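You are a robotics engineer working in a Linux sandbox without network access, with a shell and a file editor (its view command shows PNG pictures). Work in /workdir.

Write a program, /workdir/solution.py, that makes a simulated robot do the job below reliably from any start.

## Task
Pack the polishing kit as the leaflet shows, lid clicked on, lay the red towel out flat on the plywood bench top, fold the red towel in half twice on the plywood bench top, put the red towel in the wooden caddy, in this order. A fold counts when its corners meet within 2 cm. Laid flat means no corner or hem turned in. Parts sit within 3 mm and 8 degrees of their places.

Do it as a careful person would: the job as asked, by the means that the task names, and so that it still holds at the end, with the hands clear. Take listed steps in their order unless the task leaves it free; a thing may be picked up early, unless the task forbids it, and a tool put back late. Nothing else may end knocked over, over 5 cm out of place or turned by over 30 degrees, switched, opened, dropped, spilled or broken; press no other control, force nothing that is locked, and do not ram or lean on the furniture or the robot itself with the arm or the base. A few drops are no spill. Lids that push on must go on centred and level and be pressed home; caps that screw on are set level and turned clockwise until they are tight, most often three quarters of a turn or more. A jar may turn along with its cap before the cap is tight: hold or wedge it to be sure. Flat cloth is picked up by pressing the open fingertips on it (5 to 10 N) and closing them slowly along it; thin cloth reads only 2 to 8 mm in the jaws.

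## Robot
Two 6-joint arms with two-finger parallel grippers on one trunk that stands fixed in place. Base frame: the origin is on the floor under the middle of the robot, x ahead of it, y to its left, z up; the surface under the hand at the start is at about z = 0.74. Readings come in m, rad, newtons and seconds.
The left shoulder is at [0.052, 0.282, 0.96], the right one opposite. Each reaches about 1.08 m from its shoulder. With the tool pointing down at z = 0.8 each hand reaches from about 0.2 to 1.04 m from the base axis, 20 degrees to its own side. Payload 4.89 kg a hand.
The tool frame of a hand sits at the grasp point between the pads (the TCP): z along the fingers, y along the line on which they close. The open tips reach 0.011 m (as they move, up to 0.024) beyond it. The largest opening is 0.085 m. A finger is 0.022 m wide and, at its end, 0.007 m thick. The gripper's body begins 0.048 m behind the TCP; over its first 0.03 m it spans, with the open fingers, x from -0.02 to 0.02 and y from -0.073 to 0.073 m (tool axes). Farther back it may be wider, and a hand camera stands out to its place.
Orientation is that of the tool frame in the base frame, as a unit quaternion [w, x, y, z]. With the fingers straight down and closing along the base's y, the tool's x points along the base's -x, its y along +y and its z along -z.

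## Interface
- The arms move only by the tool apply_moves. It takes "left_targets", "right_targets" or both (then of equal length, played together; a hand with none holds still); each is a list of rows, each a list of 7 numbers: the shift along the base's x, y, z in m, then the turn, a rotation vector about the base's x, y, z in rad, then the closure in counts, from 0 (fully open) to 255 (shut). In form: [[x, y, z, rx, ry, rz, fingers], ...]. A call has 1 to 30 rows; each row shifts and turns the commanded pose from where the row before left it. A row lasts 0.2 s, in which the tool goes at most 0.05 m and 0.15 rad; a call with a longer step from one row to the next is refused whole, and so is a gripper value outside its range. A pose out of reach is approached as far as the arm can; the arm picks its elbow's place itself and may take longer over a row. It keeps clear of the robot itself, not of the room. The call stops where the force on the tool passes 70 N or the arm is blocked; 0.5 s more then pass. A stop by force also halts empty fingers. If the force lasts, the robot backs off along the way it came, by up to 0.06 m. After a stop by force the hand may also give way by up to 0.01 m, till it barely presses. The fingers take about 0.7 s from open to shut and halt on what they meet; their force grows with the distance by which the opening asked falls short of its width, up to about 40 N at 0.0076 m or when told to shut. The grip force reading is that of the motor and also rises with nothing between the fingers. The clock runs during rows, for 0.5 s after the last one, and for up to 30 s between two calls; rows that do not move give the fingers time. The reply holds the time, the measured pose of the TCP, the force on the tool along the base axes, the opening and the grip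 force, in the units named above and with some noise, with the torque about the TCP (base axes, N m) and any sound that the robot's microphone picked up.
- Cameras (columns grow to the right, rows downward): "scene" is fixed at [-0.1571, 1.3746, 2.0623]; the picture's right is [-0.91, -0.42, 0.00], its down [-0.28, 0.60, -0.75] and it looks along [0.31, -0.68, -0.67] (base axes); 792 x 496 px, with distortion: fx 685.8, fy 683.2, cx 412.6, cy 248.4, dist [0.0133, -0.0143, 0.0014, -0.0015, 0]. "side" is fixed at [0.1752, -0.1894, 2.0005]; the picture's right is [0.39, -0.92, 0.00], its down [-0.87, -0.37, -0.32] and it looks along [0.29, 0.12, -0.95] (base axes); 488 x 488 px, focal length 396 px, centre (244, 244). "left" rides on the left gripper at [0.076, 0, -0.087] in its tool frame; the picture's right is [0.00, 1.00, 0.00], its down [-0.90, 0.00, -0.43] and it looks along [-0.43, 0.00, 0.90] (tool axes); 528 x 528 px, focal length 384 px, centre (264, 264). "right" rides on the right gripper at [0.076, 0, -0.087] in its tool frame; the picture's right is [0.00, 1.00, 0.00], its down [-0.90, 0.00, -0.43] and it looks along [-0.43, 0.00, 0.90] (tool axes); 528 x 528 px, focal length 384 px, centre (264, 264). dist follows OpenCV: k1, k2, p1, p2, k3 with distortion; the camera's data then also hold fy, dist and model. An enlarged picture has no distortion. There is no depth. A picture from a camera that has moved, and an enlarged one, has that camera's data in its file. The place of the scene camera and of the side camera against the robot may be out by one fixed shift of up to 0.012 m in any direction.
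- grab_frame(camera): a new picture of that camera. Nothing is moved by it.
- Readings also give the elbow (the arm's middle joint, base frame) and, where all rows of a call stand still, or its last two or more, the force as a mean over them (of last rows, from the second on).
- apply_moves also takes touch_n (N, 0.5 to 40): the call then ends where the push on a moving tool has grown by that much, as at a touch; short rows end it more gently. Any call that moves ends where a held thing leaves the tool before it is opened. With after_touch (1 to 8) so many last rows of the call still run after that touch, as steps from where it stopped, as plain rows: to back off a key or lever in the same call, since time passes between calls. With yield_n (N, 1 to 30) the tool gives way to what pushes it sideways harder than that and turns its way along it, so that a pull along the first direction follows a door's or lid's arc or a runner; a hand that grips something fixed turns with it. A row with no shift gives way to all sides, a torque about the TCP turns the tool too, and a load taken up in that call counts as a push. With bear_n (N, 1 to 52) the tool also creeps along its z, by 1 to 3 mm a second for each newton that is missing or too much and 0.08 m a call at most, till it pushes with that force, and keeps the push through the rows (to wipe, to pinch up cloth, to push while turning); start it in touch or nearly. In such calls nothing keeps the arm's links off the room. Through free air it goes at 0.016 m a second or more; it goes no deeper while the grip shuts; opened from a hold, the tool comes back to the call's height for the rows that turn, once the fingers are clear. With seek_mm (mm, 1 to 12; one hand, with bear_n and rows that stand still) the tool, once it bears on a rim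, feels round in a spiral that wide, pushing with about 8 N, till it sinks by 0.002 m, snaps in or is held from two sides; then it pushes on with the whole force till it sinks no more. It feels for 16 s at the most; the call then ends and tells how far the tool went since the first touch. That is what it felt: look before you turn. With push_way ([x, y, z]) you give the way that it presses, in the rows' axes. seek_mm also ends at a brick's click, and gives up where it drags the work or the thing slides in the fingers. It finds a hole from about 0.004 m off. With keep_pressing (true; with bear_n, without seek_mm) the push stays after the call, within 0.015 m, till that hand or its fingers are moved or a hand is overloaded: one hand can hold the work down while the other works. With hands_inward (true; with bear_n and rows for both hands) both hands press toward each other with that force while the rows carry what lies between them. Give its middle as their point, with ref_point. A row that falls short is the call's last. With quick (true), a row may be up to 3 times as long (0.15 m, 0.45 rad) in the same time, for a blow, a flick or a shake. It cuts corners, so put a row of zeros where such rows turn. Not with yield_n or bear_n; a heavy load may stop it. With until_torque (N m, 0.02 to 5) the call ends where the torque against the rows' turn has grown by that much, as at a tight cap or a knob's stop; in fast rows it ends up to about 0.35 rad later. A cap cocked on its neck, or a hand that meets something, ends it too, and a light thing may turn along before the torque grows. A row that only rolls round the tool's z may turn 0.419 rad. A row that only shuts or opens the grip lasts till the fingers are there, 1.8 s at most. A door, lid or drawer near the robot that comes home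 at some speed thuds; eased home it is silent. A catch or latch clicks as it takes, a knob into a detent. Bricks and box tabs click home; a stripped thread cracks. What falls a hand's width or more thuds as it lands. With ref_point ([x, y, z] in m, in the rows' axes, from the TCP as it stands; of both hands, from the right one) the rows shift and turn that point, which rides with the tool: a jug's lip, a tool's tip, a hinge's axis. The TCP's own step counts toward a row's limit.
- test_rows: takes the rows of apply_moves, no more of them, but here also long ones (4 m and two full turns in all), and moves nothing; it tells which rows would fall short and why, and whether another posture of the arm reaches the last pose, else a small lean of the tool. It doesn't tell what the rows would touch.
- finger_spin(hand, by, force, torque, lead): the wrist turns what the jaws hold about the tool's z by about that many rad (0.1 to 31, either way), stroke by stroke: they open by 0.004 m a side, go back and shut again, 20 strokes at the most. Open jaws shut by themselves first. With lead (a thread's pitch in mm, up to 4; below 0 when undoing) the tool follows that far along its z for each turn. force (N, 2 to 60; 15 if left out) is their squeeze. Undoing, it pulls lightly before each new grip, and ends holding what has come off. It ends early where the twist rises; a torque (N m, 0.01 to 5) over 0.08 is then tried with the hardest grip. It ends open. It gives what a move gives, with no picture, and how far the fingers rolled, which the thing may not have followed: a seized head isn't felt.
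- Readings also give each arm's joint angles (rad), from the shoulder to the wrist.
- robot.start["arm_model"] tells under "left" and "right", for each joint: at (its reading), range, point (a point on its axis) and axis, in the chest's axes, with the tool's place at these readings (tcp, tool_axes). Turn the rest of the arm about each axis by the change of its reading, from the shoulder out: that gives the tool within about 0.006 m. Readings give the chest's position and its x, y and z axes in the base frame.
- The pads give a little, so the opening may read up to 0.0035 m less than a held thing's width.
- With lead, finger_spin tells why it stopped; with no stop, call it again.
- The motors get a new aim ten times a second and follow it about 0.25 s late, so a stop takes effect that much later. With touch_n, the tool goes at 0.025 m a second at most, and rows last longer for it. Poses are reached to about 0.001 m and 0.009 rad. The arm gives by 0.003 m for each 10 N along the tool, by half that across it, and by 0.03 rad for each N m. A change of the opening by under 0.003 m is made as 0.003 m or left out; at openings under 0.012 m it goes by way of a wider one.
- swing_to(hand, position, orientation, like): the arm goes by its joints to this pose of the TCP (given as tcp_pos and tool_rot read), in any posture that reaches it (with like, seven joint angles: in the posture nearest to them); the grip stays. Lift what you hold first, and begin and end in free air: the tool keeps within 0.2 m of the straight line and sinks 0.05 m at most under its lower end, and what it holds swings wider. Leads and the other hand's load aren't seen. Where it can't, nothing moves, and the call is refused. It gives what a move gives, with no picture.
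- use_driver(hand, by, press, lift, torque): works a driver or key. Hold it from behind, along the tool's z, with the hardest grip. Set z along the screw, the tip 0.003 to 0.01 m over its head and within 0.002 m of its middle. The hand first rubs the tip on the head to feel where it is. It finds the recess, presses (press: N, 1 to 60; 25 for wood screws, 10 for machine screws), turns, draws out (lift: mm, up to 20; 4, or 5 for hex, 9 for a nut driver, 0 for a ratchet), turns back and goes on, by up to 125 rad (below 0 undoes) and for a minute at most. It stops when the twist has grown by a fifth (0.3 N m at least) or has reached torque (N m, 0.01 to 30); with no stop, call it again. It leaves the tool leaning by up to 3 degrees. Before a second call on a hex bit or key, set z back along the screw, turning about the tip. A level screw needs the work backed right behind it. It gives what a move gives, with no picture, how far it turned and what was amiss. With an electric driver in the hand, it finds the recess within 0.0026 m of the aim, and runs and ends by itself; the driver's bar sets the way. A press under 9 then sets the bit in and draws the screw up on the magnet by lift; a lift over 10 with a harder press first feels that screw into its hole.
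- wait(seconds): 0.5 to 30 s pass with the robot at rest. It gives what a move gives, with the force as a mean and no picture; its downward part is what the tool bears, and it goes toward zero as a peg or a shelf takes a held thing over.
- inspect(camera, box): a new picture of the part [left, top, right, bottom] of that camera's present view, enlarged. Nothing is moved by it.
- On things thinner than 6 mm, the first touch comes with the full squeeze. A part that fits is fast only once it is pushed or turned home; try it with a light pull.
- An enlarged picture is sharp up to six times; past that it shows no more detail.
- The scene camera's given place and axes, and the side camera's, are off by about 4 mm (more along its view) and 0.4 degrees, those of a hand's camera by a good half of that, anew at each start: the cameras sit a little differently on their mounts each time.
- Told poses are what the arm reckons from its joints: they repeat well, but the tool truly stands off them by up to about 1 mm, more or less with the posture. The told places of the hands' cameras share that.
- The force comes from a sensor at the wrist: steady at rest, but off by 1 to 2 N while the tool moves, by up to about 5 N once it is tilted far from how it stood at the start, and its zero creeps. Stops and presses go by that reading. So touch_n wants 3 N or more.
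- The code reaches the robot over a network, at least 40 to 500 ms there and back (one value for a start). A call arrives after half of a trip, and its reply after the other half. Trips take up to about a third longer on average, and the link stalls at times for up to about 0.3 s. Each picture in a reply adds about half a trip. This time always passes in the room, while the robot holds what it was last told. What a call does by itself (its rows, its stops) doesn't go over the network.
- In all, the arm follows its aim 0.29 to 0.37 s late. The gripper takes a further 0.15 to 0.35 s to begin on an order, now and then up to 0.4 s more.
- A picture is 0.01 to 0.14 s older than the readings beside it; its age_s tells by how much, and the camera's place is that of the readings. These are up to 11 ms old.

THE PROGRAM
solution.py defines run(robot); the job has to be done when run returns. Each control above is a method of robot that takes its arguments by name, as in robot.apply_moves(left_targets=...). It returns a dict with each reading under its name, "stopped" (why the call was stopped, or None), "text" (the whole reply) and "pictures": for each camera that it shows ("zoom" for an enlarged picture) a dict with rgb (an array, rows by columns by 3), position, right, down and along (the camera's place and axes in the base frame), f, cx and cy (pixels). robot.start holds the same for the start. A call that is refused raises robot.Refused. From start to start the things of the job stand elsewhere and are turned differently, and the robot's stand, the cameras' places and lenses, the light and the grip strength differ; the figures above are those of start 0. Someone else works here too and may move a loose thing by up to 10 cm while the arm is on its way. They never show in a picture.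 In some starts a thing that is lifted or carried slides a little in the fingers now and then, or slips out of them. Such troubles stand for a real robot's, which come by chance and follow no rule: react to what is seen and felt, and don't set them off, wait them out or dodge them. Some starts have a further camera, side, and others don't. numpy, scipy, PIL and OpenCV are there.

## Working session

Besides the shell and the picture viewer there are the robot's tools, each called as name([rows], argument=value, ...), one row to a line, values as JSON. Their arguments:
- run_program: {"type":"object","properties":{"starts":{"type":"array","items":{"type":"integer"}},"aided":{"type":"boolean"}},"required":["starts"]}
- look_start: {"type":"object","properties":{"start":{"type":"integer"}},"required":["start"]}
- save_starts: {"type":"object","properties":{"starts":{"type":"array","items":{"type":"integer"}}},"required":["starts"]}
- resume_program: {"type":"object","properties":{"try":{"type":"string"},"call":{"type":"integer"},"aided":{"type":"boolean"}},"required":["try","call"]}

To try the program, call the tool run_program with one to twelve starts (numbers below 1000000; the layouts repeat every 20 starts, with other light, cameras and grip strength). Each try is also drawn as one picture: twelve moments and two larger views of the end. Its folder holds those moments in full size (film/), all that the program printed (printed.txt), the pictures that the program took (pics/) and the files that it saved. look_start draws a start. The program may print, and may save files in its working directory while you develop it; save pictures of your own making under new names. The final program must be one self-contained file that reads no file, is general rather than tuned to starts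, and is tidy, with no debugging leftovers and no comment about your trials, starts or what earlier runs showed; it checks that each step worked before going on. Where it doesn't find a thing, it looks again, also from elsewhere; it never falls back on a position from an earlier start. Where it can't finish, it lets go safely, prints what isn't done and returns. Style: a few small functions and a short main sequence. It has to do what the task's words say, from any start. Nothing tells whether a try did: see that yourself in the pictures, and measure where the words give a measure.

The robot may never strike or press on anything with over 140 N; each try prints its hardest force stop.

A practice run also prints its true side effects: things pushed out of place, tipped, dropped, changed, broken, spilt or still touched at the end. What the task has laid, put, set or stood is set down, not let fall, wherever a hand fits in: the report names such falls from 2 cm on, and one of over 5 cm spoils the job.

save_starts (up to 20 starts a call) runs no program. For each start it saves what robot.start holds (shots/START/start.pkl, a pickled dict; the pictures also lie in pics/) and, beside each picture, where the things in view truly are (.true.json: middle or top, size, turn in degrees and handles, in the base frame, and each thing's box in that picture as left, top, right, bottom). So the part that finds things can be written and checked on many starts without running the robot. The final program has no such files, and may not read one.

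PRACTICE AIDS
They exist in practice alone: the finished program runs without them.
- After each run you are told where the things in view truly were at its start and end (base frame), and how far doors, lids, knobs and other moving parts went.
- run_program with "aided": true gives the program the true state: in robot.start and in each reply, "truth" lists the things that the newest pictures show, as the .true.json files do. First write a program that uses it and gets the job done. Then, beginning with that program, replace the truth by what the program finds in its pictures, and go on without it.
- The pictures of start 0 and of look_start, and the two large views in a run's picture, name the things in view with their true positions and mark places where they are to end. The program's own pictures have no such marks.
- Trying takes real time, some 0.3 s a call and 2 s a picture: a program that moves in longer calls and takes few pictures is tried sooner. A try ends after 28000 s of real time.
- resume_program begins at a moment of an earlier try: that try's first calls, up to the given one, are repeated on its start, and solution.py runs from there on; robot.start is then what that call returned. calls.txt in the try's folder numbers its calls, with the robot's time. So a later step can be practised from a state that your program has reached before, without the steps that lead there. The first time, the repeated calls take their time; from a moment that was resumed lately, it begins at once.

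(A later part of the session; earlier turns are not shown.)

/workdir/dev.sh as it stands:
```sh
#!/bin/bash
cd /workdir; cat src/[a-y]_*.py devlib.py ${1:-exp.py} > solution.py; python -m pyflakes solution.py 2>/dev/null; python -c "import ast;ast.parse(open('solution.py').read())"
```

```bash
cd /workdir && cat src/c_kit.py
```

```text
# ---------------------------------------------------------------- finding the kit

class Job:
    """The robot and all that it has found out."""

    def __init__(self, robot):
        self.robot, self.arms, self.room = robot, Arms(robot), Room()
        self.mounts = {hand: np.zeros(6) for hand in HANDS}
        self.packed = []
        self.grip = None

    def look(self, hand=RIGHT):
        return View(self.robot.grab_frame(camera=hand)["pictures"][hand], self.mounts[hand])

    def look_from(self, pose):
        self.arms.travel({RIGHT: pose}, 0.125, rest=2, width=OPEN)
        return self.look()


def in_sight(view, points):
    """Whether the points lie within the picture and clear of the open fingers."""
    column, row = view.pixel(points).T
    return (abs(column - 264) < 250) & (10 < row) & (row < np.where(abs(column - 264) < 100, 450, 310))


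def find_part(view, room, part):
    """The part's foot and axis as this picture shows them, or None."""
    fits = []
    for spot in spots(view, part.key, 0.6 * part.height):
        if in_sight(view, spot) and room.front < spot[0] < room.leaflet + 0.03 and spot[1] > room.wall:
            on_tin = part is LID and TIN in room.places and np.linalg.norm((spot - room.places[TIN][0])[:2]) < 0.03
            ground = at(spot, SOCKET_FLOOR + 0.026 if on_tin else room.level(spot))
            fits.append((*fit_part(view, part, ground, reach=25), UP))
            if part is not LID:
                fits.append(fit_lying(view, part, ground + part.radius * UP))
    if part is STICK and TIN in room.places:
        fits = [fit for fit in fits if np.linalg.norm(fit[1] + fit[2] * 0.025 - room.places[TIN][0] - 0.025 * UP) > 0.03]
    fits = [fit for fit in fits if fit[1][0] < room.leaflet - 0.012]
    score, *place = max(fits, key=lambda fit: fit[0] + 0.05 * fit[2][2], default=(0,))
    return place if score > part.sure else None


def track(view, part, place, within):
    """The part's place as a close picture shows it; it must still be about where it was."""
    foot, axis = place
    if axis[2] > 0.5:
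        score, *found = *fit_part(view, part, foot, reach=30), UP
    else:
        score, *found = fit_lying(view, part, foot + axis * part.height / 2, [bearing(axis)])
    note("track", part, float(score), found[0] - foot)  #D
    if score < 0.55 * part.sure or np.linalg.norm(found[0] - foot) > within:
        raise Trouble(f"the {part.name} is not where it was")
    return found


def survey(job):
    """Look over the bench from several places until the caddy and all loose parts are found."""
    room, views = job.room, []
    room.caddy, room.places, room.towel = None, {}, []
    for ahead, y, z, yaw in [(0.15, -0.3, 1.2, 0), (0.1, 0, 1.17, 0), (0.22, -0.18, 1.15, 0.7),
                             (0.04, -0.35, 1.15, 0), (0.1, 0.08, 1.08, 0.6)]:
        views.append(job.look_from((room.front + ahead, y, z, yaw + 0.15 * (room.setbacks % 3), -0.05, 0)))
        if room.caddy is None and (found := find_caddy(views[-1], job.packed))[0] > 0.65:
            room.caddy = found[1]
            room.places.update({part: (seat_of(room, part), UP) for part in job.packed})
        for part in KIT:
            if part not in room.places and (place := find_part(views[-1], room, part)):
                room.places[part] = place
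        cloth = views[-1].chart(views[-1].shares["towel"], (0, -1), (60, 90), 0.02)
        room.towel += list(0.02 * np.argwhere(cloth > 0.9) - (0, 1))
        if room.caddy is not None and len(room.places) == len(KIT):
            break
    if room.caddy is None:
        raise Trouble("cannot see the caddy")
    for part in KIT[len(job.packed):][:1]:
        if part not in room.places:
            raise Trouble(f"cannot see the {part.name}")
    return views


def calibrate_camera(job):
    """Look at the tin with the hand turned several ways, to learn how the camera really sits."""
    views, (foot, _) = survey(job), job.room.places[TIN]
    for yaw in (-1.6, 1.6, 0):
        options = [(posed(foot, (0.02, 0, 0.14), (turn, lean, 0)), 0.03 * abs(lean) + 0.004 * abs(turn - yaw))
                   for turn, lean in product(YAWS, LEANS)]
        views.append(job.look_from(job.room.best_pose(RIGHT, options, OPEN)[0]))
    fits = [(view, *fit_part(view, TIN, foot)) for view in views]
    tops = [(view, place + TIN.height * UP) for view, score, place in fits if score > 0.7]
    if min(score for _, score, _ in fits[-3:]) < 0.7 or np.ptp([top for _, top in tops], axis=0).max() > 0.015:
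        raise Trouble("the tin did not stay in one place")
    job.mounts[RIGHT] = calibrate([(view, view.pixel(top), top[2]) for view, top in tops])


# ---------------------------------------------------------------- handling the kit

YAWS = np.arange(-2.2, 2.21, 0.2)
LEANS = np.arange(-0.6, 0.61, 0.1)


@dataclass
class Grip:
    """A part in the right hand: its foot and its axis in the tool frame."""
    part: Part
    foot: np.ndarray
    axis: np.ndarray

    @classmethod
    def at(cls, part, place, pose):
        back = attitude(pose[3:]).inv()
        return cls(part, back.apply(place[0] - pose[:3]), back.apply(place[1].copy()))

    def place(self, pose):
        turn = attitude(pose[3:])
        return pose[:3] + turn.apply(self.foot), turn.apply(self.axis)

    def upright(self, foot, yaw):
        """The pose that stands the part on this point."""
        return posed(foot, self.foot, (yaw, np.arctan2(self.axis[0], -self.axis[2]), 0))


def grasp_pose(part, place, angles):
    """The pose that has the fingertips on both sides of the part."""
    foot, axis = place
    corner = 0.011 * abs(np.sin(angles[1]))
    if axis[2] > 0.5:
        tips = foot + (part.grip + corner) * UP
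    else:
        tips = foot + axis * (0.5 * part.height - 0.002) + (0.003 + corner - part.radius) * UP
    return posed(tips, (0, 0, tip_reach(2 * part.radius)), angles)


def seat_of(room, part):
    """Where the part's foot is to end."""
    return at(from_caddy(room.caddy, [part.socket, SOCKET_ROW]), SOCKET_FLOOR + 0.022 * (part is LID))


def plan_seating(room, part):
    """Angles of the hand for taking the standing part and for seating it, with one lean for both."""
    plans = []
    for lean in LEANS:
        (take, first), (put, second) = [
            room.best_pose(RIGHT, [(grasp_pose(part, place, (yaw, lean, 0)), 0.002 * abs(yaw)) for yaw in YAWS],
                           2 * part.radius + spare, ignore)
            for place, spare, ignore in [(room.places[part], 0.016, [part]),
                                         ((seat_of(room, part), UP), 0.008, [part, TIN, "caddy"])]]
        plans.append((min(first, second) + 0.2 * (first + second) - 0.025 * abs(lean), take[3:], put[3:]))
    return max(plans, key=lambda plan: plan[0])[1:]


def sight_seat(job, part, angles):
    """Look at the part's socket, or at the tin for the lid, from close by."""
    seat = seat_of(job.room, part)
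    view = job.look_from(shifted(grasp_pose(part, (seat, UP), angles), 0.09 * UP))
    if part is LID:
        score, middle = fit_part(view, TIN, at(seat, SOCKET_FLOOR), reach=20, sunk=BLOCK_TOP - SOCKET_FLOOR)
    else:
        score, middle = fit_socket(view, part, seat[:2])
    if score < 0.55:
        raise Trouble(f"the place for the {part.name} is not where it was")
    job.room.caddy[:2] += middle[:2] - seat[:2]


def take(job, part, angles):
    """Come down on the part in stages, looking at it each time, and grip it."""
    arms, room, width = job.arms, job.room, 2 * part.radius + 0.016
    for over in (0.1, 0.06):
        view = job.look_from(shifted(grasp_pose(part, room.places[part], angles), over * UP))
        room.places[part] = track(view, part, room.places[part], 0.014)
    pose = grasp_pose(part, room.places[part], angles)
    arms.go(RIGHT, shifted(pose, 0.06 * UP), width=width, rest=2)
    if not (arms.go(RIGHT, pose, step=0.01, touch_n=4) and arms.settle(RIGHT, pose)):
        raise Trouble(f"the way down to the {part.name} is blocked")
    if room.places[part][1][2] > 0.5:
        track(job.look(), part, room.places[part], 0.008)
    arms.jaws([RIGHT], 2 * part.radius - 0.003, rows=3)
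    arms.jaws([RIGHT], 2 * part.radius - 0.016, rows=3)
    if abs(arms.width(RIGHT) - 2 * part.radius + 0.002) > 0.006:
        raise Trouble(f"the {part.name} is not in the hand")
    job.grip = Grip.at(part, room.places.pop(part), pose)
    job.grip.foot[1] = 0


def lift_needed(room, grip, pose):
    """How far the pose must rise for hand and part to clear what is under them, even if the part slides down."""
    (foot, axis), part, radius = grip.place(pose), grip.part, grip.part.radius
    slide = min(0.016, part.height - part.grip)
    ends = np.array([foot, foot + axis * part.height]) + (radius * abs(axis[2]) - slide) * UP
    balls = np.r_[hand_balls(pose, 2 * radius), np.c_[ends, [radius] * 2]]
    lifts = [np.where(aside < balls[:, 3] + 0.012, balls[:, 3] + 0.008 - above, -1)
             for aside, above in room.obstacles(balls)]
    return max(np.max(lifts), BENCH + room.level(foot) + 0.004 - (balls[-2:, 2] - radius).min(),
               BENCH + 0.003 - (balls[:-2, 2] - balls[:-2, 3]).min())


def carry(job, goal):
    """Bring the held part over the goal, slowly and no higher than the things on the way need."""
    room, grip, start, routes = job.room, job.grip, job.arms.pose(RIGHT), []
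    way = goal - start
    count = 3 + int(max(np.linalg.norm(way[:2]) / 0.015, np.abs(way[3:]).sum() / 0.12))
    share = np.linspace(0, 1, count)
    for bulge, skew in [(0, 1), *product((-0.16, -0.1, -0.05, 0.05, 0.1, 0.16), (0.6, 1.6))]:
        poses = start + np.outer(share, way)
        poses[:, :2] += np.outer(bulge * np.sin(np.pi * share ** skew), across(heading(bearing(way))))
        heights = poses[:, 2] + [lift_needed(room, grip, pose) for pose in poses]
        steps = np.abs(np.subtract.outer(range(count), range(count)))
        poses[:, 2] = (heights - 0.012 * np.maximum(steps - 1, 0)).max(axis=1)
        feet = np.array([grip.place(pose)[0] for pose in poses])
        tight = min(min(room.clearance(RIGHT, pose, 2 * grip.part.radius) for pose in poses[1:-1:2]),
                    feet[1:, 0].min() - room.front - 0.03, 0)
        length = np.linalg.norm(np.diff(poses[:, :2], axis=0), axis=1).sum()
        routes.append((length * (np.mean(feet[:, 2]) - BENCH + 0.03) - tight, poses))
    _, poses = min(routes, key=lambda route: route[0])
    if not (job.arms.go(RIGHT, *poses, step=0.024, rest=1) and job.arms.settle(RIGHT, poses[-1])):
        raise Trouble(f"the {grip.part.name} slipped out")


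def lower(job, pose, force):
    """Come straight down until something bears; give how far over the pose that was."""
    job.arms.go(RIGHT, shifted(pose, -0.007 * UP), step=0.002, touch_n=force)
    return job.arms.pose(RIGHT)[2] - pose[2]


def let_go(job):
    """Open the right hand a little and lift it clear."""
    arms, job.grip = job.arms, None
    arms.jaws([RIGHT], min(OPEN, arms.width(RIGHT) + 0.012), rows=3)
    for _ in range(2):
        if arms.raise_by([RIGHT], max(0, BENCH + 0.125 - arms.pose(RIGHT)[2]), step=0.02):
            break


def free_spot(room, near):
    """A clear place on the bench, in easy reach and not far from this point."""
    points = np.array([at(xy) for xy in product(np.arange(room.front + 0.12, min(room.leaflet - 0.15, 0.76), 0.02),
                                                np.arange(room.wall + 0.25, 0.05, 0.02))])
    gaps = [aside for aside, _ in room.obstacles(points, ["caddy"])]
    gaps.append((np.abs(to_caddy(room.caddy, points[:, :2])) - CADDY_HALF).max(axis=1))
    gaps += [np.linalg.norm(points[:, :2] - point, axis=1) + 0.03 for point in room.towel]
    return points[np.argmax(np.minimum(np.min(gaps, axis=0), 0.09) - 0.1 * np.linalg.norm(points - near, axis=1))]


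def grasps_along(part, place, leans):
    """Poses with these leans that take a fallen part by its sides."""
    yaws = [yaw for yaw in bearing(place[1]) + np.pi * np.arange(-1, 2) if abs(yaw) < 2.3]
    return [grasp_pose(part, place, (yaw, lean, 0)) for yaw, lean in product(yaws, leans)]


def righting_grasp(room, part, place):
    """The best pose for taking a fallen part so that the hand can tip it upright, and its worth."""
    options = [(pose, 0) for pose in grasps_along(part, place, (1.07, -0.5))
               if pose[4] * heading(pose[3]) @ place[1][:2] > 0]
    return room.best_pose(RIGHT, options, 2 * part.radius + 0.016, [part], enough=0.01)


def set_aside(job, standing=True):
    """Put the held part down at a clear place: on its foot, or on its side so that it can be stood up from there."""
    room, grip, pose = job.room, job.grip, job.arms.pose(RIGHT)
    spot, middle = free_spot(room, pose[:3]), grip.foot + grip.axis * grip.part.height / 2
    if standing:
        options = [(grip.upright(spot, yaw), 0.002 * abs(yaw - pose[3])) for yaw in YAWS]
    else:
        goals = [posed(spot + grip.part.radius * UP, middle, (yaw, pose[4], 0)) for yaw in YAWS]
        options = [(goal, 0.001 * abs(goal[3]) - 2 * righting_grasp(room, grip.part, grip.place(goal))[1])
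                   for goal in goals]
    goal, _ = room.best_pose(RIGHT, options, 2 * grip.part.radius + 0.012)
    carry(job, goal)
    lower(job, goal, 5)
    note("aside", job.arms.pose(RIGHT)[:3] - goal[:3], goal)  #D
    let_go(job)
    room.caddy = None


def stand_up(job, part):
    """Stand a fallen part on its foot, or else lay it where there is room to do that."""
    room, place = job.room, job.room.places[part]
    pose, worth = righting_grasp(room, part, place)
    if worth < 0.004:
        options = [(pose, 0.02 * abs(pose[4])) for pose in grasps_along(part, place, LEANS)]
        pose, _ = room.best_pose(RIGHT, options, 2 * part.radius + 0.016, [part])
    note("stand", part, place[0], place[1], worth, pose)  #D
    take(job, part, pose[3:])
    set_aside(job, standing=worth >= 0.004)


def seat_part(job, yaw):
    """Carry the held part to its seat and set it in."""
    arms, part = job.arms, job.grip.part
    home = job.grip.upright(seat_of(job.room, part), yaw)
    carry(job, home)
    view = job.look()
    inhand(job, view, job.grip)  #D
    if not caddy_stays(view, job.room.caddy):
        raise Trouble("the caddy has moved")
    short = lower(job, home, 12)
    if abs(short) > 0.003: note("down", part, short)  #D
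    if short > 0.004:
        arms.jaws([RIGHT], arms.asked[RIGHT], rows=2, bear_n=12, seek_mm=4, push_way=[0, 0, -1])
        note("seek", part, arms.pose(RIGHT)[:3] - home[:3])  #D
        if arms.pose(RIGHT)[2] - home[2] > 0.008:
            raise Trouble(f"the {part.name} does not go in")
        job.room.caddy[:2] += 0.5 * (arms.pose(RIGHT) - home)[:2]
    let_go(job)


def press_home(job, part, angles):
    """Feel with the fingertips whether the part sits at its depth; the lid is pressed until it clicks."""
    arms, width = job.arms, 0.026 if part in (TIN, LID) else 0.0
    pose = posed(seat_of(job.room, part) + part.height * UP, (0, 0, tip_reach(width)), angles)
    pose[2] += 0.011 * abs(np.sin(angles[1]))
    arms.travel({RIGHT: shifted(pose, 0.025 * UP)}, 0.125, width=width, rest=2)
    proud = lower(job, pose, 5)
    if abs(proud) > 0.003: note("top", part, proud)  #D
    for force in (35, 48):
        if part is LID and -0.005 < proud < 0.006 and (force == 35 or not arms.clicked):
            arms.jaws([RIGHT], width, rows=8, bear_n=force, push_way=[0, 0, -1])
    arms.raise_by([RIGHT], 0.006, step=0.003)
    let_go(job)
    return -0.005 < proud < 0.006 and (part is not LID or arms.clicked)


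def pack(job, part):
    """One try at getting the part into its place, or at least to where it can be taken."""
    room, (foot, axis) = job.room, job.room.places[part]
    if axis[2] < 0.5:
        return stand_up(job, part)
    taking, putting = plan_seating(room, part)
    if room.level(foot) < BLOCK_TOP:
        sight_seat(job, part, putting)
        job.arms.clicked = False
        take(job, part, taking)
        seat_part(job, putting[0])
        if not press_home(job, part, putting):
            raise Trouble(f"the {part.name} does not sit in its place")
    elif np.linalg.norm((foot - seat_of(room, part))[:2]) > 0.012 or not press_home(job, part, putting):
        take(job, part, taking)
        return set_aside(job)
    room.places[part] = (seat_of(room, part), UP)
    job.packed.append(part)


def put_away(job):
    """After a mishap, set down whatever is still held; all must then be looked for afresh."""
    try:
        if job.grip and job.arms.width(RIGHT) > 2 * job.grip.part.radius - 0.008:
            set_aside(job)
    except Trouble as trouble:
        print("Also:", trouble)
    let_go(job)
    job.room.caddy = None


def pack_kit(job):
    job.arms.move({LEFT: [PARKED[LEFT]], RIGHT: [(0.48, -0.3, 1.2, 0, 0, 0)]}, rest=1)
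    find_edges(job.look(), job.room)
    for _ in range(20):
        try:
            if not job.mounts[RIGHT].any():
                calibrate_camera(job)
            if job.room.caddy is None or KIT[len(job.packed)] not in job.room.places:
                survey(job)
            pack(job, KIT[len(job.packed)])
        except Trouble as trouble:
            print("Trying again:", trouble)
            job.room.setbacks += 1
            put_away(job)
        if len(job.packed) == len(KIT):
            return
    raise Trouble(f"the {KIT[len(job.packed)].name} is not in its place")
```

```bash
cd /workdir && cat src/d_towel.py devlib.py && ./dev.sh
```

```text
# ---------------------------------------------------------------- seeing the towel

TOWEL = 0.326
DIAGONAL = TOWEL * np.sqrt(2)
LAYER = 0.0012                              # what one layer of cloth reads in the jaws
PINCH, INSET = 0.052, 0.042                 # a corner is gathered over this width, this far from its tip


def outline_in(view, height=0.002):
    """The outline of the towel as this picture shows it, in points a millimetre apart, or None."""
    cell, corner = 0.001, np.array([0.2, -0.8])
    mask = np.uint8(view.chart(view.shares["towel"], corner, (1000, 1500), cell, height) > 0.5)
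    contours = [contour for contour in cv2.findContours(mask, cv2.RETR_EXTERNAL, cv2.CHAIN_APPROX_NONE)[0]
                if cv2.contourArea(contour) > 5000]
    return corner + cell * max(contours, key=cv2.contourArea)[:, 0, ::-1] if contours else None


def area_of(outline):
    return cv2.contourArea(np.float32(outline))


def box_of(outline):
    """The smallest rectangle round the outline: its middle and its half sides, the longer one first."""
    corners = cv2.boxPoints(cv2.minAreaRect(np.float32(outline))).astype(float)
    return corners.mean(axis=0), *sorted(np.diff(corners[:3], axis=0) / 2, key=np.linalg.norm, reverse=True)


def look_down(job, hand, xy, span):
    """Bring this hand's camera over the point, high enough to take in a span; the other hand stands back."""
    offset = LENS + max(0.35, 1.45 * span) * np.array([-0.22, 0, 0.975])
    options = [(posed(at(xy), offset, (yaw, lean, 0)), 0.03 * abs(lean - 0.2) + 0.002 * abs(yaw))
               for yaw, lean in product((-0.5, 0, 0.5), LEANS)]
    job.arms.park(OTHER[hand])
    job.arms.travel({hand: job.room.best_pose(hand, options, OPEN)[0]}, 0.15, width=OPEN, rest=2)
    return job.look(hand)


def see_towel(job, hand, near, span):
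    """The whole outline of the towel, which is first looked for near this point, and the view of it."""
    for y in (0.2, -0.1, 0.4, 0.1, 0.2):
        view = look_down(job, hand, near, span)
        outline = outline_in(view)
        if outline is not None and in_sight(view, np.c_[outline, [BENCH] * len(outline)]).all():
            return outline, view
        near, span = (job.room.front + 0.2, y) if outline is None else box_of(outline)[0], min(1.25 * span, 0.6)
    raise Trouble("cannot see the whole towel")


@dataclass
class Tip:
    """A point of the outline, the way from it into the cloth, and the angle of the outline there."""
    point: np.ndarray
    inward: np.ndarray
    angle: float

    @classmethod
    def at(cls, outline, index):
        rays = np.roll(outline, -index, axis=0) - outline[index]
        beyond = np.flatnonzero(np.linalg.norm(rays, axis=1) > 0.045)
        first, second = unit(rays[beyond[0]]), unit(rays[beyond[-1]])
        return cls(outline[index], unit(first + second + 1e-9), np.arccos(np.clip(first @ second, -1, 1)))

    def inset(self, depth):
        return self.point + depth * self.inward


def tips_of(outline):
    """The ends of the outline's longest chord, and the points farthest to either side of it."""
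    hull = cv2.convexHull(np.float32(outline), returnPoints=False)[:, 0]
    spans = np.linalg.norm(outline[hull, None] - outline[hull], axis=2)
    ends = hull[list(np.unravel_index(spans.argmax(), spans.shape))]
    aside = outline @ across(outline[ends[1]] - outline[ends[0]])
    return [[Tip.at(outline, index) for index in pair] for pair in (ends, (aside.argmin(), aside.argmax()))]


# ---------------------------------------------------------------- handling the towel

def share_out(points):
    """Which hand takes which of two points."""
    return dict(zip(HANDS, sorted(points, key=lambda point: -point[1] - 0.3 * point[0])))


def tip_pose(point, angles):
    """The pose that has the lower edge of the shut fingertips at this point."""
    return posed(point + 0.011 * abs(np.sin(angles[1])) * UP, (0, 0, tip_reach(0.0)), angles)


def gap_between(left, right):
    """The room between the two hands and wrists at these poses."""
    first, second = [np.r_[hand_balls(pose, PINCH), arm_balls(hand, pose)[1]] for hand, pose in zip(HANDS, (left, right))]
    return (np.linalg.norm(first[:, None, :3] - second[:, :3], axis=2) - first[:, None, 3] - second[:, 3]).min()


def rate_routes(room, routes, turns=(-np.pi, 0, np.pi)):
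    """Ways (worth, poses by hand) of following routes of (fingertip point, yaw), with the hands turned and leaning."""
    options = []
    for hand, route in routes.items():
        plans = [[tip_pose(point, (yaw + turn, lean, 0)) for point, yaw in route] for turn, lean in product(turns, LEANS)]
        rated = [(min(0.02, *(room.clearance(hand, pose, 0.03) for pose in poses)) - 0.015 * abs(poses[0][4])
                  - 0.002 * abs(poses[0][3]), poses) for poses in plans if max(abs(pose[3]) for pose in poses) < 2.2]
        options.append(sorted(rated, key=lambda option: -option[0])[:20])
    for choice in product(*options):
        ratings, paths = zip(*choice)
        yield sum(ratings) + min(0.05, *map(gap_between, *paths)) - 0.05, dict(zip(routes, paths))


def plan_routes(job, routes, **options):
    """The best poses for these routes that the arms can follow."""
    refused = []
    for worth, plan in sorted(rate_routes(job.room, routes, **options), key=lambda way: -way[0]):
        angles = np.array([poses[0][3:] for poses in plan.values()])
        if worth > -0.04 and all(np.abs(angles - other).max() > 0.15 for other in refused):
            if job.arms.reaches({hand: [shifted(poses[0], 0.12 * UP), *poses] for hand, poses in plan.items()}):
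                if refused or worth < -0.005: note("plan", float(worth), len(refused))  #D
                return plan
            refused.append(angles)
    raise Trouble("the towel lies out of reach")


def jaw_yaw(closing):
    """The yaw, within a quarter turn of zero, at which the jaws close along this direction."""
    return bearing(closing) % np.pi - np.pi / 2


def press_on(job, poses, width, force):
    """Set the fingertips on the cloth at these poses."""
    arms = job.arms
    arms.travel({hand: shifted(pose, 0.05 * UP) for hand, pose in poses.items()}, 0.12, width=width, rest=1)
    arms.lead({hand: [shifted(pose, 0.006 * UP)] for hand, pose in poses.items()}, step=0.02)
    arms.jaws(list(poses), width, rows=6, bear_n=force, push_way=[0, 0, -1])


def drag(job, plan, width, force):
    """Slide the cloth under the fingertips from the first poses of the plan to the second."""
    arms = job.arms
    press_on(job, {hand: poses[0] for hand, poses in plan.items()}, width, force)
    arms.move({hand: [np.r_[poses[1][:2], arms.pose(hand)[2], poses[1][3:]]] for hand, poses in plan.items()},
              step=0.009, bear_n=force, push_way=[0, 0, -1])
    for _ in range(2):
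        if arms.raise_by(list(plan), 0.04, step=0.02):
            break


def pinch(job, poses):
    """Gather the cloth between the fingertips at these poses; a hand that gets too little opens wider."""
    arms, empty, force = job.arms, list(poses), 7
    for wider in (0, 0.008, 0.016, 0.004):
        press_on(job, {hand: poses[hand] for hand in empty}, PINCH + wider, force)
        for _ in range(3):
            arms.asked.update({hand: min(OPEN, max(0.0, arms.width(hand))) for hand in empty})
            if arms.jaws(empty, 0.0, rows=9, bear_n=force, push_way=[0, 0, -1]):
                break
        note("pinch", np.array([arms.width(hand) for hand in HANDS]))  #D
        empty = [hand for hand in empty if arms.width(hand) < 1.2 * LAYER]
        if not empty:
            return
    raise Trouble("the towel does not come between the fingers")


def hoist(job, routes):
    """Pinch the towel where both routes begin, lead it along them and let go; tell whether both hands kept hold."""
    arms, plan = job.arms, plan_routes(job, routes)
    pinch(job, {hand: poses[0] for hand, poses in plan.items()})
    for stage in range(1, len(plan[LEFT])):
        for _ in range(2):
            if arms.move({hand: [poses[stage]] for hand, poses in plan.items()}, step=0.015):
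                break
        held = min(map(arms.width, HANDS)) > LAYER / 2
        if not held: note("lost", stage, np.array([arms.width(hand) for hand in HANDS]))  #D
        if not held and routes[LEFT][stage][0][2] < BENCH + 0.03:
            break
    arms.jaws(HANDS, 0.045, rows=4)
    arms.move({hand: [shifted(arms.pose(hand), height * UP) for height in (0.01, 0.02, 0.05)] for hand in HANDS},
              step=0.02)
    return held


def homeward(room, spots, length):
    """Where two opposite corners go, this far apart, for the towel to lie square at its folding place."""
    chord = spots[LEFT] - spots[RIGHT]
    reach = length / 2 * unit(np.copysign(1, chord))
    return {hand: room.home() + SIDE[hand] * reach for hand in HANDS}


def tent(job, ends):
    """Lift the towel by two opposite corners, so that the other two fall out, and set it down again."""
    spots = share_out([tip.inset(INSET) for tip in ends])
    goals = homeward(job.room, spots, np.linalg.norm(spots[LEFT] - spots[RIGHT]))
    first, last = [jaw_yaw(across(places[LEFT] - places[RIGHT])) for places in (spots, goals)]
    last += np.pi * round((first - last) / np.pi)
    stations = [(0, 0), (0, 0.025), (0.2, 0.015), (0.45, 0.015), (0.7, 0.015), (1, 0.015), (1, 0.14), (1, 0.005)]
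    return hoist(job, {hand: [(at(spots[hand] + share * (goals[hand] - spots[hand]), height),
                               first + share * (last - first)) for share, height in stations] for hand in HANDS})


def drape(job, tips):
    """Hang the towel from two neighbouring corners, so that every roll falls out, and draw it out on the bench."""
    spots = share_out([tip.inset(INSET) for tip in tips])
    chord, middle = spots[LEFT] - spots[RIGHT], (spots[LEFT] + spots[RIGHT]) / 2
    turn, routes = bearing(ASIDE) - bearing(chord), {}
    sense = np.sign(across(chord) @ (tips[0].inward + tips[1].inward))
    for hand, spot in spots.items():
        yaw = jaw_yaw(across(min(tips, key=lambda tip: np.linalg.norm(tip.point - spot)).inward))
        side = job.room.home() + SIDE[hand] * np.linalg.norm(chord) / 2 * ASIDE
        routes[hand] = [(at(spot), yaw), (at(spot, 0.025), yaw), (at(spot + sense * 0.1 * unit(across(chord)), 0.2), yaw)]
        routes[hand] += [(at(side + sense * ahead * AHEAD, height), yaw + 0.7 * turn) for ahead, height in
                         [(-0.19, 0.35), (-0.19, 0.305), (-0.13, 0.275), (-0.06, 0.22), (0.11, 0.04), (0.16, 0.01)]]
    return hoist(job, routes)


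def smooth(job, tips, force):
    """Draw two opposite corners apart under the fingertips."""
    spots = share_out([tip.inset(0.03) for tip in tips])
    goals = homeward(job.room, spots, DIAGONAL - 0.06)
    routes = {hand: [(at(spots[hand]), 0), (at(goals[hand]), 0)] for hand in HANDS}
    drag(job, plan_routes(job, routes, turns=np.arange(-1.6, 1.7, 0.4)), 0.0, force)


def oddness(tips):
    """How unlike the two ends of a free hem these tips are."""
    length = np.linalg.norm(tips[0].point - tips[1].point)
    return sum(abs(tip.angle - np.pi / 2) for tip in tips) + 10 * abs(length - TOWEL)


def spread(job):
    """Open the towel out and smooth it until it lies as a full square."""
    middle, lifted, strokes = (job.room.front + 0.21, 0.2), False, 0
    for _ in range(18):
        outline, _ = see_towel(job, LEFT, middle, DIAGONAL)
        (ends, sides), middle = tips_of(outline), box_of(outline)[0]
        covered = area_of(outline) / TOWEL ** 2
        sharp = max(tip.angle for tip in sides) < 1.85
        stretched = np.linalg.norm(ends[1].point - ends[0].point) > DIAGONAL - 0.025
        tw('spread', outline)  #D
        if sharp and covered > max(0.96 - 0.004 * strokes, 0.915):
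            return
        if strokes % 6 == 3 and covered < 0.9 and not lifted:
            lifted = drape(job, min(product(ends, sides), key=oddness))
        elif stretched and not (sharp or lifted):
            lifted = tent(job, ends)
        else:
            smooth(job, sides if sharp or lifted else ends, 4 if strokes < 3 else 8)
            lifted, strokes = False, strokes + 1
    raise Trouble("the towel does not lie flat")
import pickle
np.set_printoptions(precision=4, suppress=True, linewidth=150, legacy='1.25')
def thing(truth,name,key='centre'):
    truth=truth['things'] if isinstance(truth,dict) else truth
    return next((t for t in truth if t['name']==name and key in t),None)
def fmt(a):
    if isinstance(a,Part): return a.name
    if isinstance(a,np.ndarray): return str((a*1000).round(1) if np.abs(a).max()<0.2 else a.round(2))
    if isinstance(a,float): return f'{a:.3f}'
    return str(a)
class Spy:
    n=0
    def __init__(s,r): s.r=r; s.start=r.start; s.Refused=r.Refused
    def __getattr__(s,k):
        def f(**a):
            Spy.n+=1; o=getattr(s.r,k)(**a); Spy.last=o
            snd=[l for l in o['text'].split('\n') if any(w in l.lower() for w in ('sound','hear','click','thud'))]
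            if snd or (o.get('stopped') and 'touch_n' not in a): note('!',k,o['stopped'],[x[:120] for x in snd])
            return o
        return f
import builtins
def log(*a):
    with open('log.txt','a') as f: builtins.print(*a,file=f)
def print(*a): log(f'#{Spy.n}',*a); builtins.print(f'#{Spy.n}',*a)
def note(*a): log(f'#{Spy.n}',*map(fmt,a))
TRUE={'wax tin':'wax tin','tin lid':'tin lid','brush':'round waxing brush','phial':'phial of polish','wax stick':'carnauba stick'}
def inhand(job,view,grip):
    pose=job.arms.pose(RIGHT); foot,axis=grip.place(pose); back=attitude(pose[3:]).inv()
    sc,f=fit_part(view,grip.part,foot,axis,reach=30)
    t=thing(Spy.last['truth'],TRUE[grip.part.name]) if 'truth' in Spy.last else None
    if np.linalg.norm(f-foot)>0.003 or (t and np.linalg.norm(np.array(t["centre"])-foot-axis*grip.part.height/2)>0.002): note("inhand",grip.part,float(sc),back.apply(f-foot),*( ('true',back.apply(np.array(t['centre'])-foot-axis*grip.part.height/2),np.diff(t['foot_top_z'])) if t else ()))
def snap(job,size=0.45):
    c=job.robot.start['pictures'].get('scene')
    if c is None: c=getattr(job,'scene',None) or job.robot.grab_frame(camera='scene')['pictures']['scene']; job.scene=c
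    p=(job.arms.pose(RIGHT)[:3]*0.7+job.arms.pose(LEFT)[:3]*0.3) if job.arms.pose(RIGHT)[1]>-0.15 else job.arms.pose(RIGHT)[:3]
    p[2]=0.83; d=p-c['position']; z=d@c['along']; u=c['cx']+c['f']*(d@c['right'])/z; v=c['cy']+c['f']*(d@c['down'])/z; h=size/z*c['f']/2
    job.robot.inspect(camera='scene',box=[int(max(u-h,0)),int(max(v-h,0)),int(min(u+h,792)),int(min(v+h,496))])
    t=thing(Spy.last['truth'],'red towel') if 'truth' in Spy.last else None
    if t: log('      hang',(1000*(np.array(t['own_corners'])-[*job.arms.pose(RIGHT)[:2],0.74])).round().astype(int).tolist())
def tw(tag,outline=None):
    t=thing(Spy.last['truth'],'red towel') if 'truth' in Spy.last else None
    extra=''
    if outline is not None:
        m,a,b=box_of(outline); extra='box %dx%d fill %.3f area %.3f'%(2000*np.linalg.norm(a),2000*np.linalg.norm(b),area_of(outline)/4/np.linalg.norm(a)/np.linalg.norm(b),area_of(outline)/TOWEL**2)
    if not t: return note(tag,extra)
    c=np.array(t['own_corners']); D=lambda i,j:int(1000*np.linalg.norm(c[i,:2]-c[j,:2])); I=lambda v:np.round(1000*v).astype(int).tolist()
    pairs=[(i,j) for i in range(4) for j in range(i) if D(i,j)<120]
    if len(pairs)>2: o=np.argsort(c[:,2]); extra+=' GAP %d %s'%(max(D(i,j) for i in range(4) for j in range(i)),I((c[o[1:]]-c[o[0]])[:,:2]))
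    elif pairs: extra+=' GAP %d %s'%(max(D(*p) for p in pairs),[I(np.diff(c[sorted(p,key=lambda i:c[i,2])],axis=0)[0,:2]) for p in pairs])
    else: extra+=' diag %d %d'%(D(0,2),D(1,3))
    note(tag,'open',t['lies_open'],'top',int(1000*(t['top_z']-0.74)),extra)
def prepare(robot):
    job=Job(Spy(robot)); job.packed=list(KIT) if robot.start['time']>1 else []
    job.arms.travel({LEFT: PARKED[LEFT], RIGHT: (0.48, -0.3, 1.2, 0, 0, 0)}, rest=1,width=OPEN)
    find_edges(job.look(), job.room); survey(job)
    return job
def quick(robot):
    job=Job(Spy(robot)); job.packed=list(KIT)
    tr=job.robot.grab_frame(camera='scene')['truth']; T=lambda n,k='centre':thing(tr,n,k)
    job.scene=Spy.last['pictures']['scene']
    room=job.room; b=T('plywood bench top','top'); room.front=b['top'][0]-0.35; room.wall=b['top'][1]-0.595; room.leaflet=room.front+0.46
    c=T('wooden caddy'); room.caddy=np.array([*c['centre'][:2],np.radians(c['yaw'])])
    for p in KIT:
        t=T(TRUE[p.name])
        if t: room.places[p]=(np.array([*t['centre'][:2],t['foot_top_z'][0]]),UP)
    return job

HOMEY=0
def true_corners():
    t=thing(Spy.last['truth'],'red towel') if 'truth' in Spy.last else None
    return np.array(t['own_corners']) if t else np.zeros((4,3))
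def mark(job):
    job.robot.grab_frame(camera='scene'); c=true_corners(); o=np.argsort(c[:,0]); job.ref=(c,sorted(o[:2],key=lambda i:c[i,1])+sorted(o[2:],key=lambda i:c[i,1]))
def rel(tag,job):
    h=RIGHT; job.robot.inspect(camera=h,box=[114,200,414,500]); p=job.arms.pose(h); p=p[:3]+attitude(p[3:]).apply([0,0,0.024]); c0,o=job.ref; c=true_corners(); d=(c-[*p[:2],0.74])[o]*1000
    I=lambda v:np.round(v).astype(int)
    log('   ',tag,'w',round(job.arms.width(LEFT)*1000,1),round(job.arms.width(RIGHT)*1000,1),'x',I(d[:,0]),'y',I(d[:,1]),'z',I(d[:,2]),'far moved',I(1000*(c-c0)[o[2:],:2]).tolist())
def resumed(robot):
    robot=Spy(robot); robot.start=robot.wait(seconds=0.5)
    tr=robot.grab_frame(camera='scene')['truth']; T=lambda n,k='centre':thing(tr,n,k)
    job=Job(robot); job.packed=list(KIT); job.scene=Spy.last['pictures']['scene']
    room=job.room; b=T('plywood bench top','top'); job.true_front=room.front=b['top'][0]-0.35; room.wall=b['top'][1]-0.595; room.leaflet=room.front+0.46
    c=T('wooden caddy'); room.caddy=np.array([*c['centre'][:2],np.radians(c['yaw'])])
    room.places={p:(seat_of(room,p),UP) for p in KIT}
    return job
def showlog(): builtins.print(open('log.txt').read())
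```

run_program(starts=[21,22,23,24], aided=true)

```text
start 21: the program ran to its end; ended at 799 s after 348 calls; force stops 0; side effects: none; picture: runs/070_start21/film.png
truly, at the start (base frame, m): wooden caddy middle [0.749, -0.358, 0.755], turned -2.0 degrees; wax tin middle [0.777, -0.127, 0.755], turned -88.0 degrees; round waxing brush middle [0.739, -0.043, 0.776], turned 24.0 degrees; phial of polish middle [0.56, -0.261, 0.776], turned -47.0 degrees; carnauba stick middle [0.521, -0.15, 0.765], turned 50.0 degrees; tin lid middle [0.668, -0.132, 0.745], turned -139.0 degrees; red towel middle [0.634, 0.195, 0.744], its own corners [[0.594, 0.166, 0.742], [0.493, 0.013, 0.741], [0.634, 0.237, 0.742], [0.787, 0.369, 0.741]], 68% lying open; plywood bench top top [0.79, -0.035, 0.74], turned -90.0 degrees; wooden caddy top [0.748, -0.395, 0.745], turned -2.0 degrees
truly, at the end (base frame, m): wooden caddy middle [0.747, -0.358, 0.755], turned -1.0 degrees; wax tin middle [0.673, -0.244, 0.767], turned -65.0 degrees; round waxing brush middle [0.735, -0.246, 0.788], turned 25.0 degrees; phial of polish middle [0.79, -0.247, 0.788], turned -48.0 degrees; carnauba stick middle [0.838, -0.248, 0.777], turned 51.0 degrees; tin lid middle [0.673, -0.244, 0.779], turned 177.0 degrees; red towel middle [0.755, -0.409, 0.749], its own corners [[0.687, -0.32, 0.749], [0.675, -0.333, 0.748], [0.675, -0.336, 0.746], [0.682, -0.34, 0.749]], 27% lying open; plywood bench top top [0.79, -0.035, 0.74], turned -90.0 degrees; wooden caddy top [0.746, -0.395, 0.745], turned -1.0 degrees
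spreads 8 slides 4 gaps 1:9 1:9 2:18 2:18 2:18 Y:20

start 22: the program ran to its end; ended at 659 s after 329 calls; force stops 0; side effects: none; picture: runs/070_start22/film.png
truly, at the start (base frame, m): wooden caddy middle [0.619, -0.336, 0.755], turned 6.0 degrees; wax tin middle [0.819, 0.041, 0.755], turned 124.0 degrees; round waxing brush middle [0.794, -0.154, 0.776], turned 0.0 degrees; phial of polish middle [0.518, -0.114, 0.776], turned -86.0 degrees; carnauba stick middle [0.698, 0.013, 0.765], turned -165.0 degrees; tin lid middle [0.837, -0.061, 0.745], turned -80.0 degrees; red towel middle [0.689, 0.226, 0.744], its own corners [[0.65, 0.197, 0.742], [0.552, 0.041, 0.741], [0.688, 0.268, 0.742], [0.838, 0.403, 0.741]], 68% lying open; plywood bench top top [0.79, 0.015, 0.74], turned -90.0 degrees; wooden caddy top [0.623, -0.373, 0.745], turned 6.0 degrees
truly, at the end (base frame, m): wooden caddy middle [0.619, -0.336, 0.755], turned 6.0 degrees; wax tin middle [0.531, -0.232, 0.767], turned 125.0 degrees; round waxing brush middle [0.593, -0.226, 0.788], turned 0.0 degrees; phial of polish middle [0.648, -0.22, 0.788], turned -86.0 degrees; carnauba stick middle [0.696, -0.214, 0.777], turned -165.0 degrees; tin lid middle [0.531, -0.232, 0.779], turned -46.0 degrees; red towel middle [0.62, -0.382, 0.75], its own corners [[0.546, -0.46, 0.752], [0.546, -0.463, 0.748], [0.547, -0.469, 0.746], [0.552, -0.458, 0.755]], 26% lying open; plywood bench top top [0.79, 0.015, 0.74], turned -90.0 degrees; wooden caddy top [0.623, -0.372, 0.745], turned 6.0 degrees
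#43 Trying again: the tin lid is not where it was
#59 Trying again: the tin lid slipped out
spreads 4 slides 3 gaps 1:4 1:3 2:7 2:7 2:7 Y:12

start 23: the program ran to its end; ended at 585 s after 288 calls; force stops 0; side effects: none; picture: runs/070_start23/film.png
truly, at the start (base frame, m): wooden caddy middle [0.713, -0.334, 0.755], turned 12.0 degrees; wax tin middle [0.852, -0.062, 0.755], turned -25.0 degrees; round waxing brush middle [0.646, -0.088, 0.776], turned -176.0 degrees; phial of polish middle [0.817, 0.087, 0.776], turned -41.0 degrees; carnauba stick middle [0.542, -0.001, 0.765], turned 26.0 degrees; tin lid middle [0.728, -0.029, 0.745], turned 57.0 degrees; red towel middle [0.667, 0.217, 0.744], its own corners [[0.629, 0.185, 0.742], [0.538, 0.026, 0.741], [0.664, 0.259, 0.742], [0.808, 0.4, 0.741]], 68% lying open; plywood bench top top [0.84, 0.015, 0.74], turned -90.0 degrees; wooden caddy top [0.72, -0.37, 0.745], turned 12.0 degrees
truly, at the end (base frame, m): wooden caddy middle [0.711, -0.33, 0.755], turned 12.0 degrees; wax tin middle [0.612, -0.237, 0.767], turned -24.0 degrees; round waxing brush middle [0.674, -0.223, 0.788], turned -176.0 degrees; phial of polish middle [0.727, -0.211, 0.788], turned -32.0 degrees; carnauba stick middle [0.774, -0.201, 0.777], turned 38.0 degrees; tin lid middle [0.612, -0.237, 0.779], turned 58.0 degrees; red towel middle [0.638, 0.049, 0.741], its own corners [[0.474, 0.208, 0.738], [0.473, -0.114, 0.737], [0.801, -0.111, 0.741], [0.797, 0.217, 0.741]], 100% lying open; plywood bench top top [0.84, 0.015, 0.74], turned -90.0 degrees; wooden caddy top [0.719, -0.366, 0.745], turned 12.0 degrees
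#113 Trying again: the phial does not go in
#244 Trying again: the hem does not lie flat between the fingers
#263 Trying again: the hem does not lie flat between the fingers
#287 Stopped: the hem does not lie flat between the fingers. Not done: fold the towel; fold it again; put it in the caddy
spreads 4 slides 3 gaps

start 24: the program ran to its end; ended at 658 s after 295 calls; force stops 0; side effects: none; picture: runs/070_start24/film.png
truly, at the start (base frame, m): wooden caddy middle [0.716, -0.373, 0.755], turned -19.0 degrees; wax tin middle [0.83, 0.025, 0.755], turned 1.0 degrees; round waxing brush middle [0.836, -0.128, 0.776], turned 125.0 degrees; phial of polish middle [0.553, -0.058, 0.776], turned 73.0 degrees; carnauba stick middle [0.531, -0.13, 0.765], turned -7.0 degrees; tin lid middle [0.749, -0.127, 0.745], turned -69.0 degrees; red towel middle [0.682, 0.221, 0.744], its own corners [[0.639, 0.197, 0.742], [0.52, 0.057, 0.741], [0.687, 0.262, 0.742], [0.854, 0.375, 0.741]], 68% lying open; plywood bench top top [0.84, 0.015, 0.74], turned -90.0 degrees; wooden caddy top [0.704, -0.408, 0.745], turned -19.0 degrees
truly, at the end (base frame, m): wooden caddy middle [0.716, -0.373, 0.755], turned -19.0 degrees; wax tin middle [0.68, -0.242, 0.767], turned 1.0 degrees; round waxing brush middle [0.738, -0.262, 0.788], turned 125.0 degrees; phial of polish middle [0.79, -0.28, 0.788], turned 62.0 degrees; carnauba stick middle [0.836, -0.296, 0.777], turned -19.0 degrees; tin lid middle [0.68, -0.242, 0.779], turned -69.0 degrees; red towel middle [0.697, -0.406, 0.749], its own corners [[0.602, -0.46, 0.751], [0.598, -0.451, 0.748], [0.597, -0.456, 0.746], [0.608, -0.46, 0.754]], 26% lying open; plywood bench top top [0.84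, 0.015, 0.74], turned -90.0 degrees; wooden caddy top [0.704, -0.408, 0.745], turned -19.0 degrees
spreads 5 slides 3 gaps 1:4 1:4 2:13 2:13 2:13 Y:13
```

```bash
cd /workdir && for s in 23 21; do echo == $s; grep -v "track\|^#[0-9]* ! " runs/070_start$s/log.txt | cut -c1-200; done; ls runs/070_start23/pics | tail -20
```

```text
== 23
#111 inhand phial 0.333 [11.   1.2 -1.1] true [ 2.5 -0.1 17.3] [73.]
#112 down phial 0.017
#113 seek phial [ 0.5 -0.5 16.6]
#113 Trying again: the phial does not go in
#116 aside [-0.6 -0.3 16.8] [ 0.69 -0.08  0.79  0.2  -0.1   0.  ]
#143 inhand phial 0.644 [ 0.6  1.1 -0. ] true [ 2.6 -0.7 -0.4] [72.]
#178 spread open 0.680 top 25 box 439x216 fill 0.731 area 0.655 GAP 81 [[-35, -74]]
#183 pinch [2.1 2.4]
#195 spread open 0.430 top 31 box 410x197 fill 0.506 area 0.386 diag 222 447
#204 spread open 0.980 top 13 box 325x323 fill 0.945 area 0.935 diag 463 455
#213 spread open 0.980 top 8 box 326x325 fill 0.953 area 0.953 diag 459 465
#216 FOLDS 0 open 0.980 top 8 box 325x324 fill 0.954 area 0.951 diag 459 465
#216 front [-1.5]
#223 slid open 0.990 top 6 box 331x326 fill 0.946 area 0.963 diag 460 465
#223 overhang [17.7 16.6] true [  17.   14. -100. -100.]
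#230 slid open 0.990 top 6 box 331x326 fill 0.944 area 0.959 diag 459 463
#230 overhang [20.9 19. ] true [  20.   16. -100. -100.]
#233 fold -0.300 0.900 (0, 0)
    shut w 0.0 1.8 x [-11  -8 313 314] y [-24 301 -25 302] z [13 -8  1  1] far moved [[0, 0], [0, 0]]
#244 Trying again: the hem does not lie flat between the fingers
#249 FOLDS 0 open 0.990 top 6 box 330x325 fill 0.941 area 0.954 diag 456 463
#249 front [-3.]
#252 fold -0.300 0.900 (0, 0)
    shut w 0.0 1.8 x [-11  -7 314 315] y [-26 299 -27 300] z [13 -8  1  1] far moved [[0, 0], [0, 0]]
#263 Trying again: the hem does not lie flat between the fingers
#266 FOLDS 0 open 0.990 top 6 box 330x324 fill 0.947 area 0.954 diag 457 463
#266 front [-1.]
#273 slid open 1.000 top 6 box 329x327 fill 0.953 area 0.965 diag 458 465
#273 overhang [17.  16.1] true [  16.   12. -100. -100.]
#276 fold -0.300 0.900 (0, 0)
    shut w 8.8 2.1 x [-10  -7 316 311] y [-24 292 -22 306] z [13 13  1  1] far moved [[-1, 3], [-5, 2]]
#287 Stopped: the hem does not lie flat between the fingers. Not done: fold the towel; fold it again; put it in the caddy
== 21
#133 spread open 0.680 top 25 box 435x215 fill 0.730 area 0.646 GAP 81 [[-40, -71]]
#138 pinch [2.  2.4]
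#152 spread open 0.410 top 32 box 398x199 fill 0.502 area 0.377 diag 225 440
#161 spread open 0.970 top 14 box 324x322 fill 0.931 area 0.916 diag 465 450
#170 spread open 1.000 top 5 box 322x322 fill 0.965 area 0.948 diag 461 464
#179 spread open 0.980 top 14 box 324x320 fill 0.947 area 0.929 diag 466 453
#188 spread open 1.000 top 6 box 324x321 fill 0.955 area 0.941 diag 457 465
#197 spread open 0.990 top 12 box 324x324 fill 0.949 area 0.938 diag 466 456
#206 spread open 1.000 top 6 box 324x321 fill 0.956 area 0.942 diag 456 465
#211 FOLDS 0 open 1.000 top 6 box 330x324 fill 0.953 area 0.962 diag 456 465
#211 front [-2.5]
#220 slid open 0.990 top 7 box 333x331 fill 0.934 area 0.969 diag 455 465
#220 overhang [16.4 19. ] true [  18.   17. -100. -100.]
#229 slid open 0.980 top 7 box 333x326 fill 0.937 area 0.961 diag 454 462
#229 overhang [21.  21.7] true [  19.   19. -100. -100.]
#236 fold -0.300 0.700 (0, 0)
    shut w 2.0 2.0 x [-10 -10 310 307] y [-18 304 -13 313] z [17 17  1  4] far moved [[-2, 0], [-1, 1]]
#248 corner 0.884 [ 1.7 -1.9]
#249 corner 0.912 [-2.6  5.7]
#249 true [ 1.5 -2.4] [-1.8  9.8]
    down w 2.0 1.5 x [ 5  0 17 18] y [-18 304 -21 305] z [30 28  1  3] far moved [[-1, 0], [4, 1]]
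#258 FOLDS 1 open 0.510 top 14 box 333x161 fill 0.957 area 0.484 GAP 9 [[0, 0], [-9, 0]]
#265 FOLDS 1 open 0.500 top 14 box 329x163 fill 0.959 area 0.486 GAP 9 [[0, 0], [0, -9]]
#272 slid open 0.510 top 14 box 334x164 fill 0.949 area 0.493 GAP 8 [[1, 0], [0, -8]]
#272 overhang [17.7 16.3] true [  17.   17. -100. -100.]
#279 slid open 0.500 top 14 box 334x164 fill 0.945 area 0.488 GAP 9 [[0, 0], [0, -9]]
#279 overhang [23.4 21. ] true [  20.   20. -100. -100.]
#285 fold -0.300 0.700 (-0.3, -0.3)
    shut w 2.9 4.4 x [-12 -12 299 299] y [131 138 132 132] z [19 17  3  1] far moved [[-13, 6], [-13, 6]]
#297 corner 0.853 [-3.2  8.6]
#298 corner 0.920 [-13.9   7.1]
#298 true [-11.1 170.3] [-13.5  11.1]
    down w 2.9 2.9 x [-3 -3  6  6] y [131 138 139 138] z [32 32  3  1] far moved [[-20, 7], [-20, 6]]
#307 FOLDS 2 open 0.270 top 23 box 172x171 fill 0.940 area 0.262 GAP 18 [[17, -8], [0, 0], [9, 1]]
#315 FOLDS 2 open 0.270 top 23 box 172x171 fill 0.949 area 0.264 GAP 18 [[-6, 17], [0, -1], [-7, 5]]
#315 diamond [112.4 -12.1] [1.  0.1]
#322 FOLDS 2 open 0.270 top 23 box 173x171 fill 0.950 area 0.266 GAP 18 [[-4, 17], [-1, -1], [-7, 6]]
#322 diamond [-0.4  1.4] [ 1. -0.]
#326 stow 0.009 [-0.69  0.72] [ 0.76 -0.   -0.3 ]
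    shut w 85.1 4.8 x [ -6 -10  -8  -3] y [ -5   9 -10  -9] z [ 9 13 10  6] far moved [[2, 0], [6, 0]]
    hang 0.8 w 85.1 4.0 x [ 0  0  0 -1] y [-5 10 -9 -9] z [305 312 308 304] far moved [[170, 0], [168, -1]]
      hang [[10, 5, 258], [-3, -10, 254], [-2, -9, 250], [0, -8, 252]]
#347 TRAY open 0.270 top 24 box 180x174 fill 0.925 area 0.273 GAP 20 [[0, 3], [12, 16], [7, -4]]
#347 [-67.2  25.7]
276_scene.json
276_scene.png
283_zoom.json
283_zoom.png
289_right.json
289_right.png
291_right.json
291_right.png
296_scene.json
296_scene.png
303_zoom.json
303_zoom.png
309_right.json
309_right.png
316_right.json
316_right.png
321_scene.json
321_scene.png
328_zoom.json
328_zoom.png
```

```bash
cd /workdir && cat pick.py; ls runs/070_start23/pics | sed -n '1,400p' | grep png | tail -22 | tr '\n' ' '; grep -n "" runs/070_start23/calls.txt | sed -n '230,250p' | cut -c1-260
```

```text
import sys,glob
from PIL import Image,ImageDraw
# usage: pick.py cols size run:num[:crop] ...
cols,sz=int(sys.argv[1]),int(sys.argv[2]); it=sys.argv[3:]
W=Image.new('RGB',(cols*sz,sz*((len(it)+cols-1)//cols)))
for i,s in enumerate(it):
    r,n,*c=s.split(':'); f=[f for f in sorted(glob.glob(f'/workdir/runs/{r.replace("_","_start")}/pics/{n}*.png'))][0]
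    im=Image.open(f).convert('RGB')
    if c: im=im.crop((84,0,444,360))
    im=im.resize((sz,int(sz*im.size[1]/im.size[0])),Image.LANCZOS); ImageDraw.Draw(im).text((3,3),s,fill=(0,255,255)); W.paste(im,((i%cols)*sz,(i//cols)*sz))
W.save('/workdir/tmp/sheet.png')
185_right.png 187_right.png 190_right.png 193_right.png 201_right.png 213_left.png 232_left.png 242_left.png 252_left.png 255_right.png 263_right.png 270_right.png 276_scene.png 283_zoom.png 289_right.png 291_right.png 296_scene.png 303_zoom.png 309_right.png 316_right.png 321_scene.png 328_zoom.png 230:230 474.9 s grab_frame
231:231 475.3 s test_rows
232:232 475.5 s test_rows
233:233 475.6 s test_rows
234:234 479.0 s apply_moves
235:235 479.1 s grab_frame
236:236 482.8 s apply_moves
237:237 486.9 s apply_moves
238:238 489.0 s apply_moves
239:239 490.9 s apply_moves
240:240 492.7 s apply_moves
241:241 494.5 s apply_moves
242:242 494.6 s inspect
243:243 496.5 s apply_moves
244:244 500.4 s apply_moves
245:245 504.2 s apply_moves
246:246 508.0 s apply_moves
247:247 508.1 s grab_frame
248:248 511.0 s apply_moves
249:249 511.1 s grab_frame
250:250 511.6 s test_rows
```

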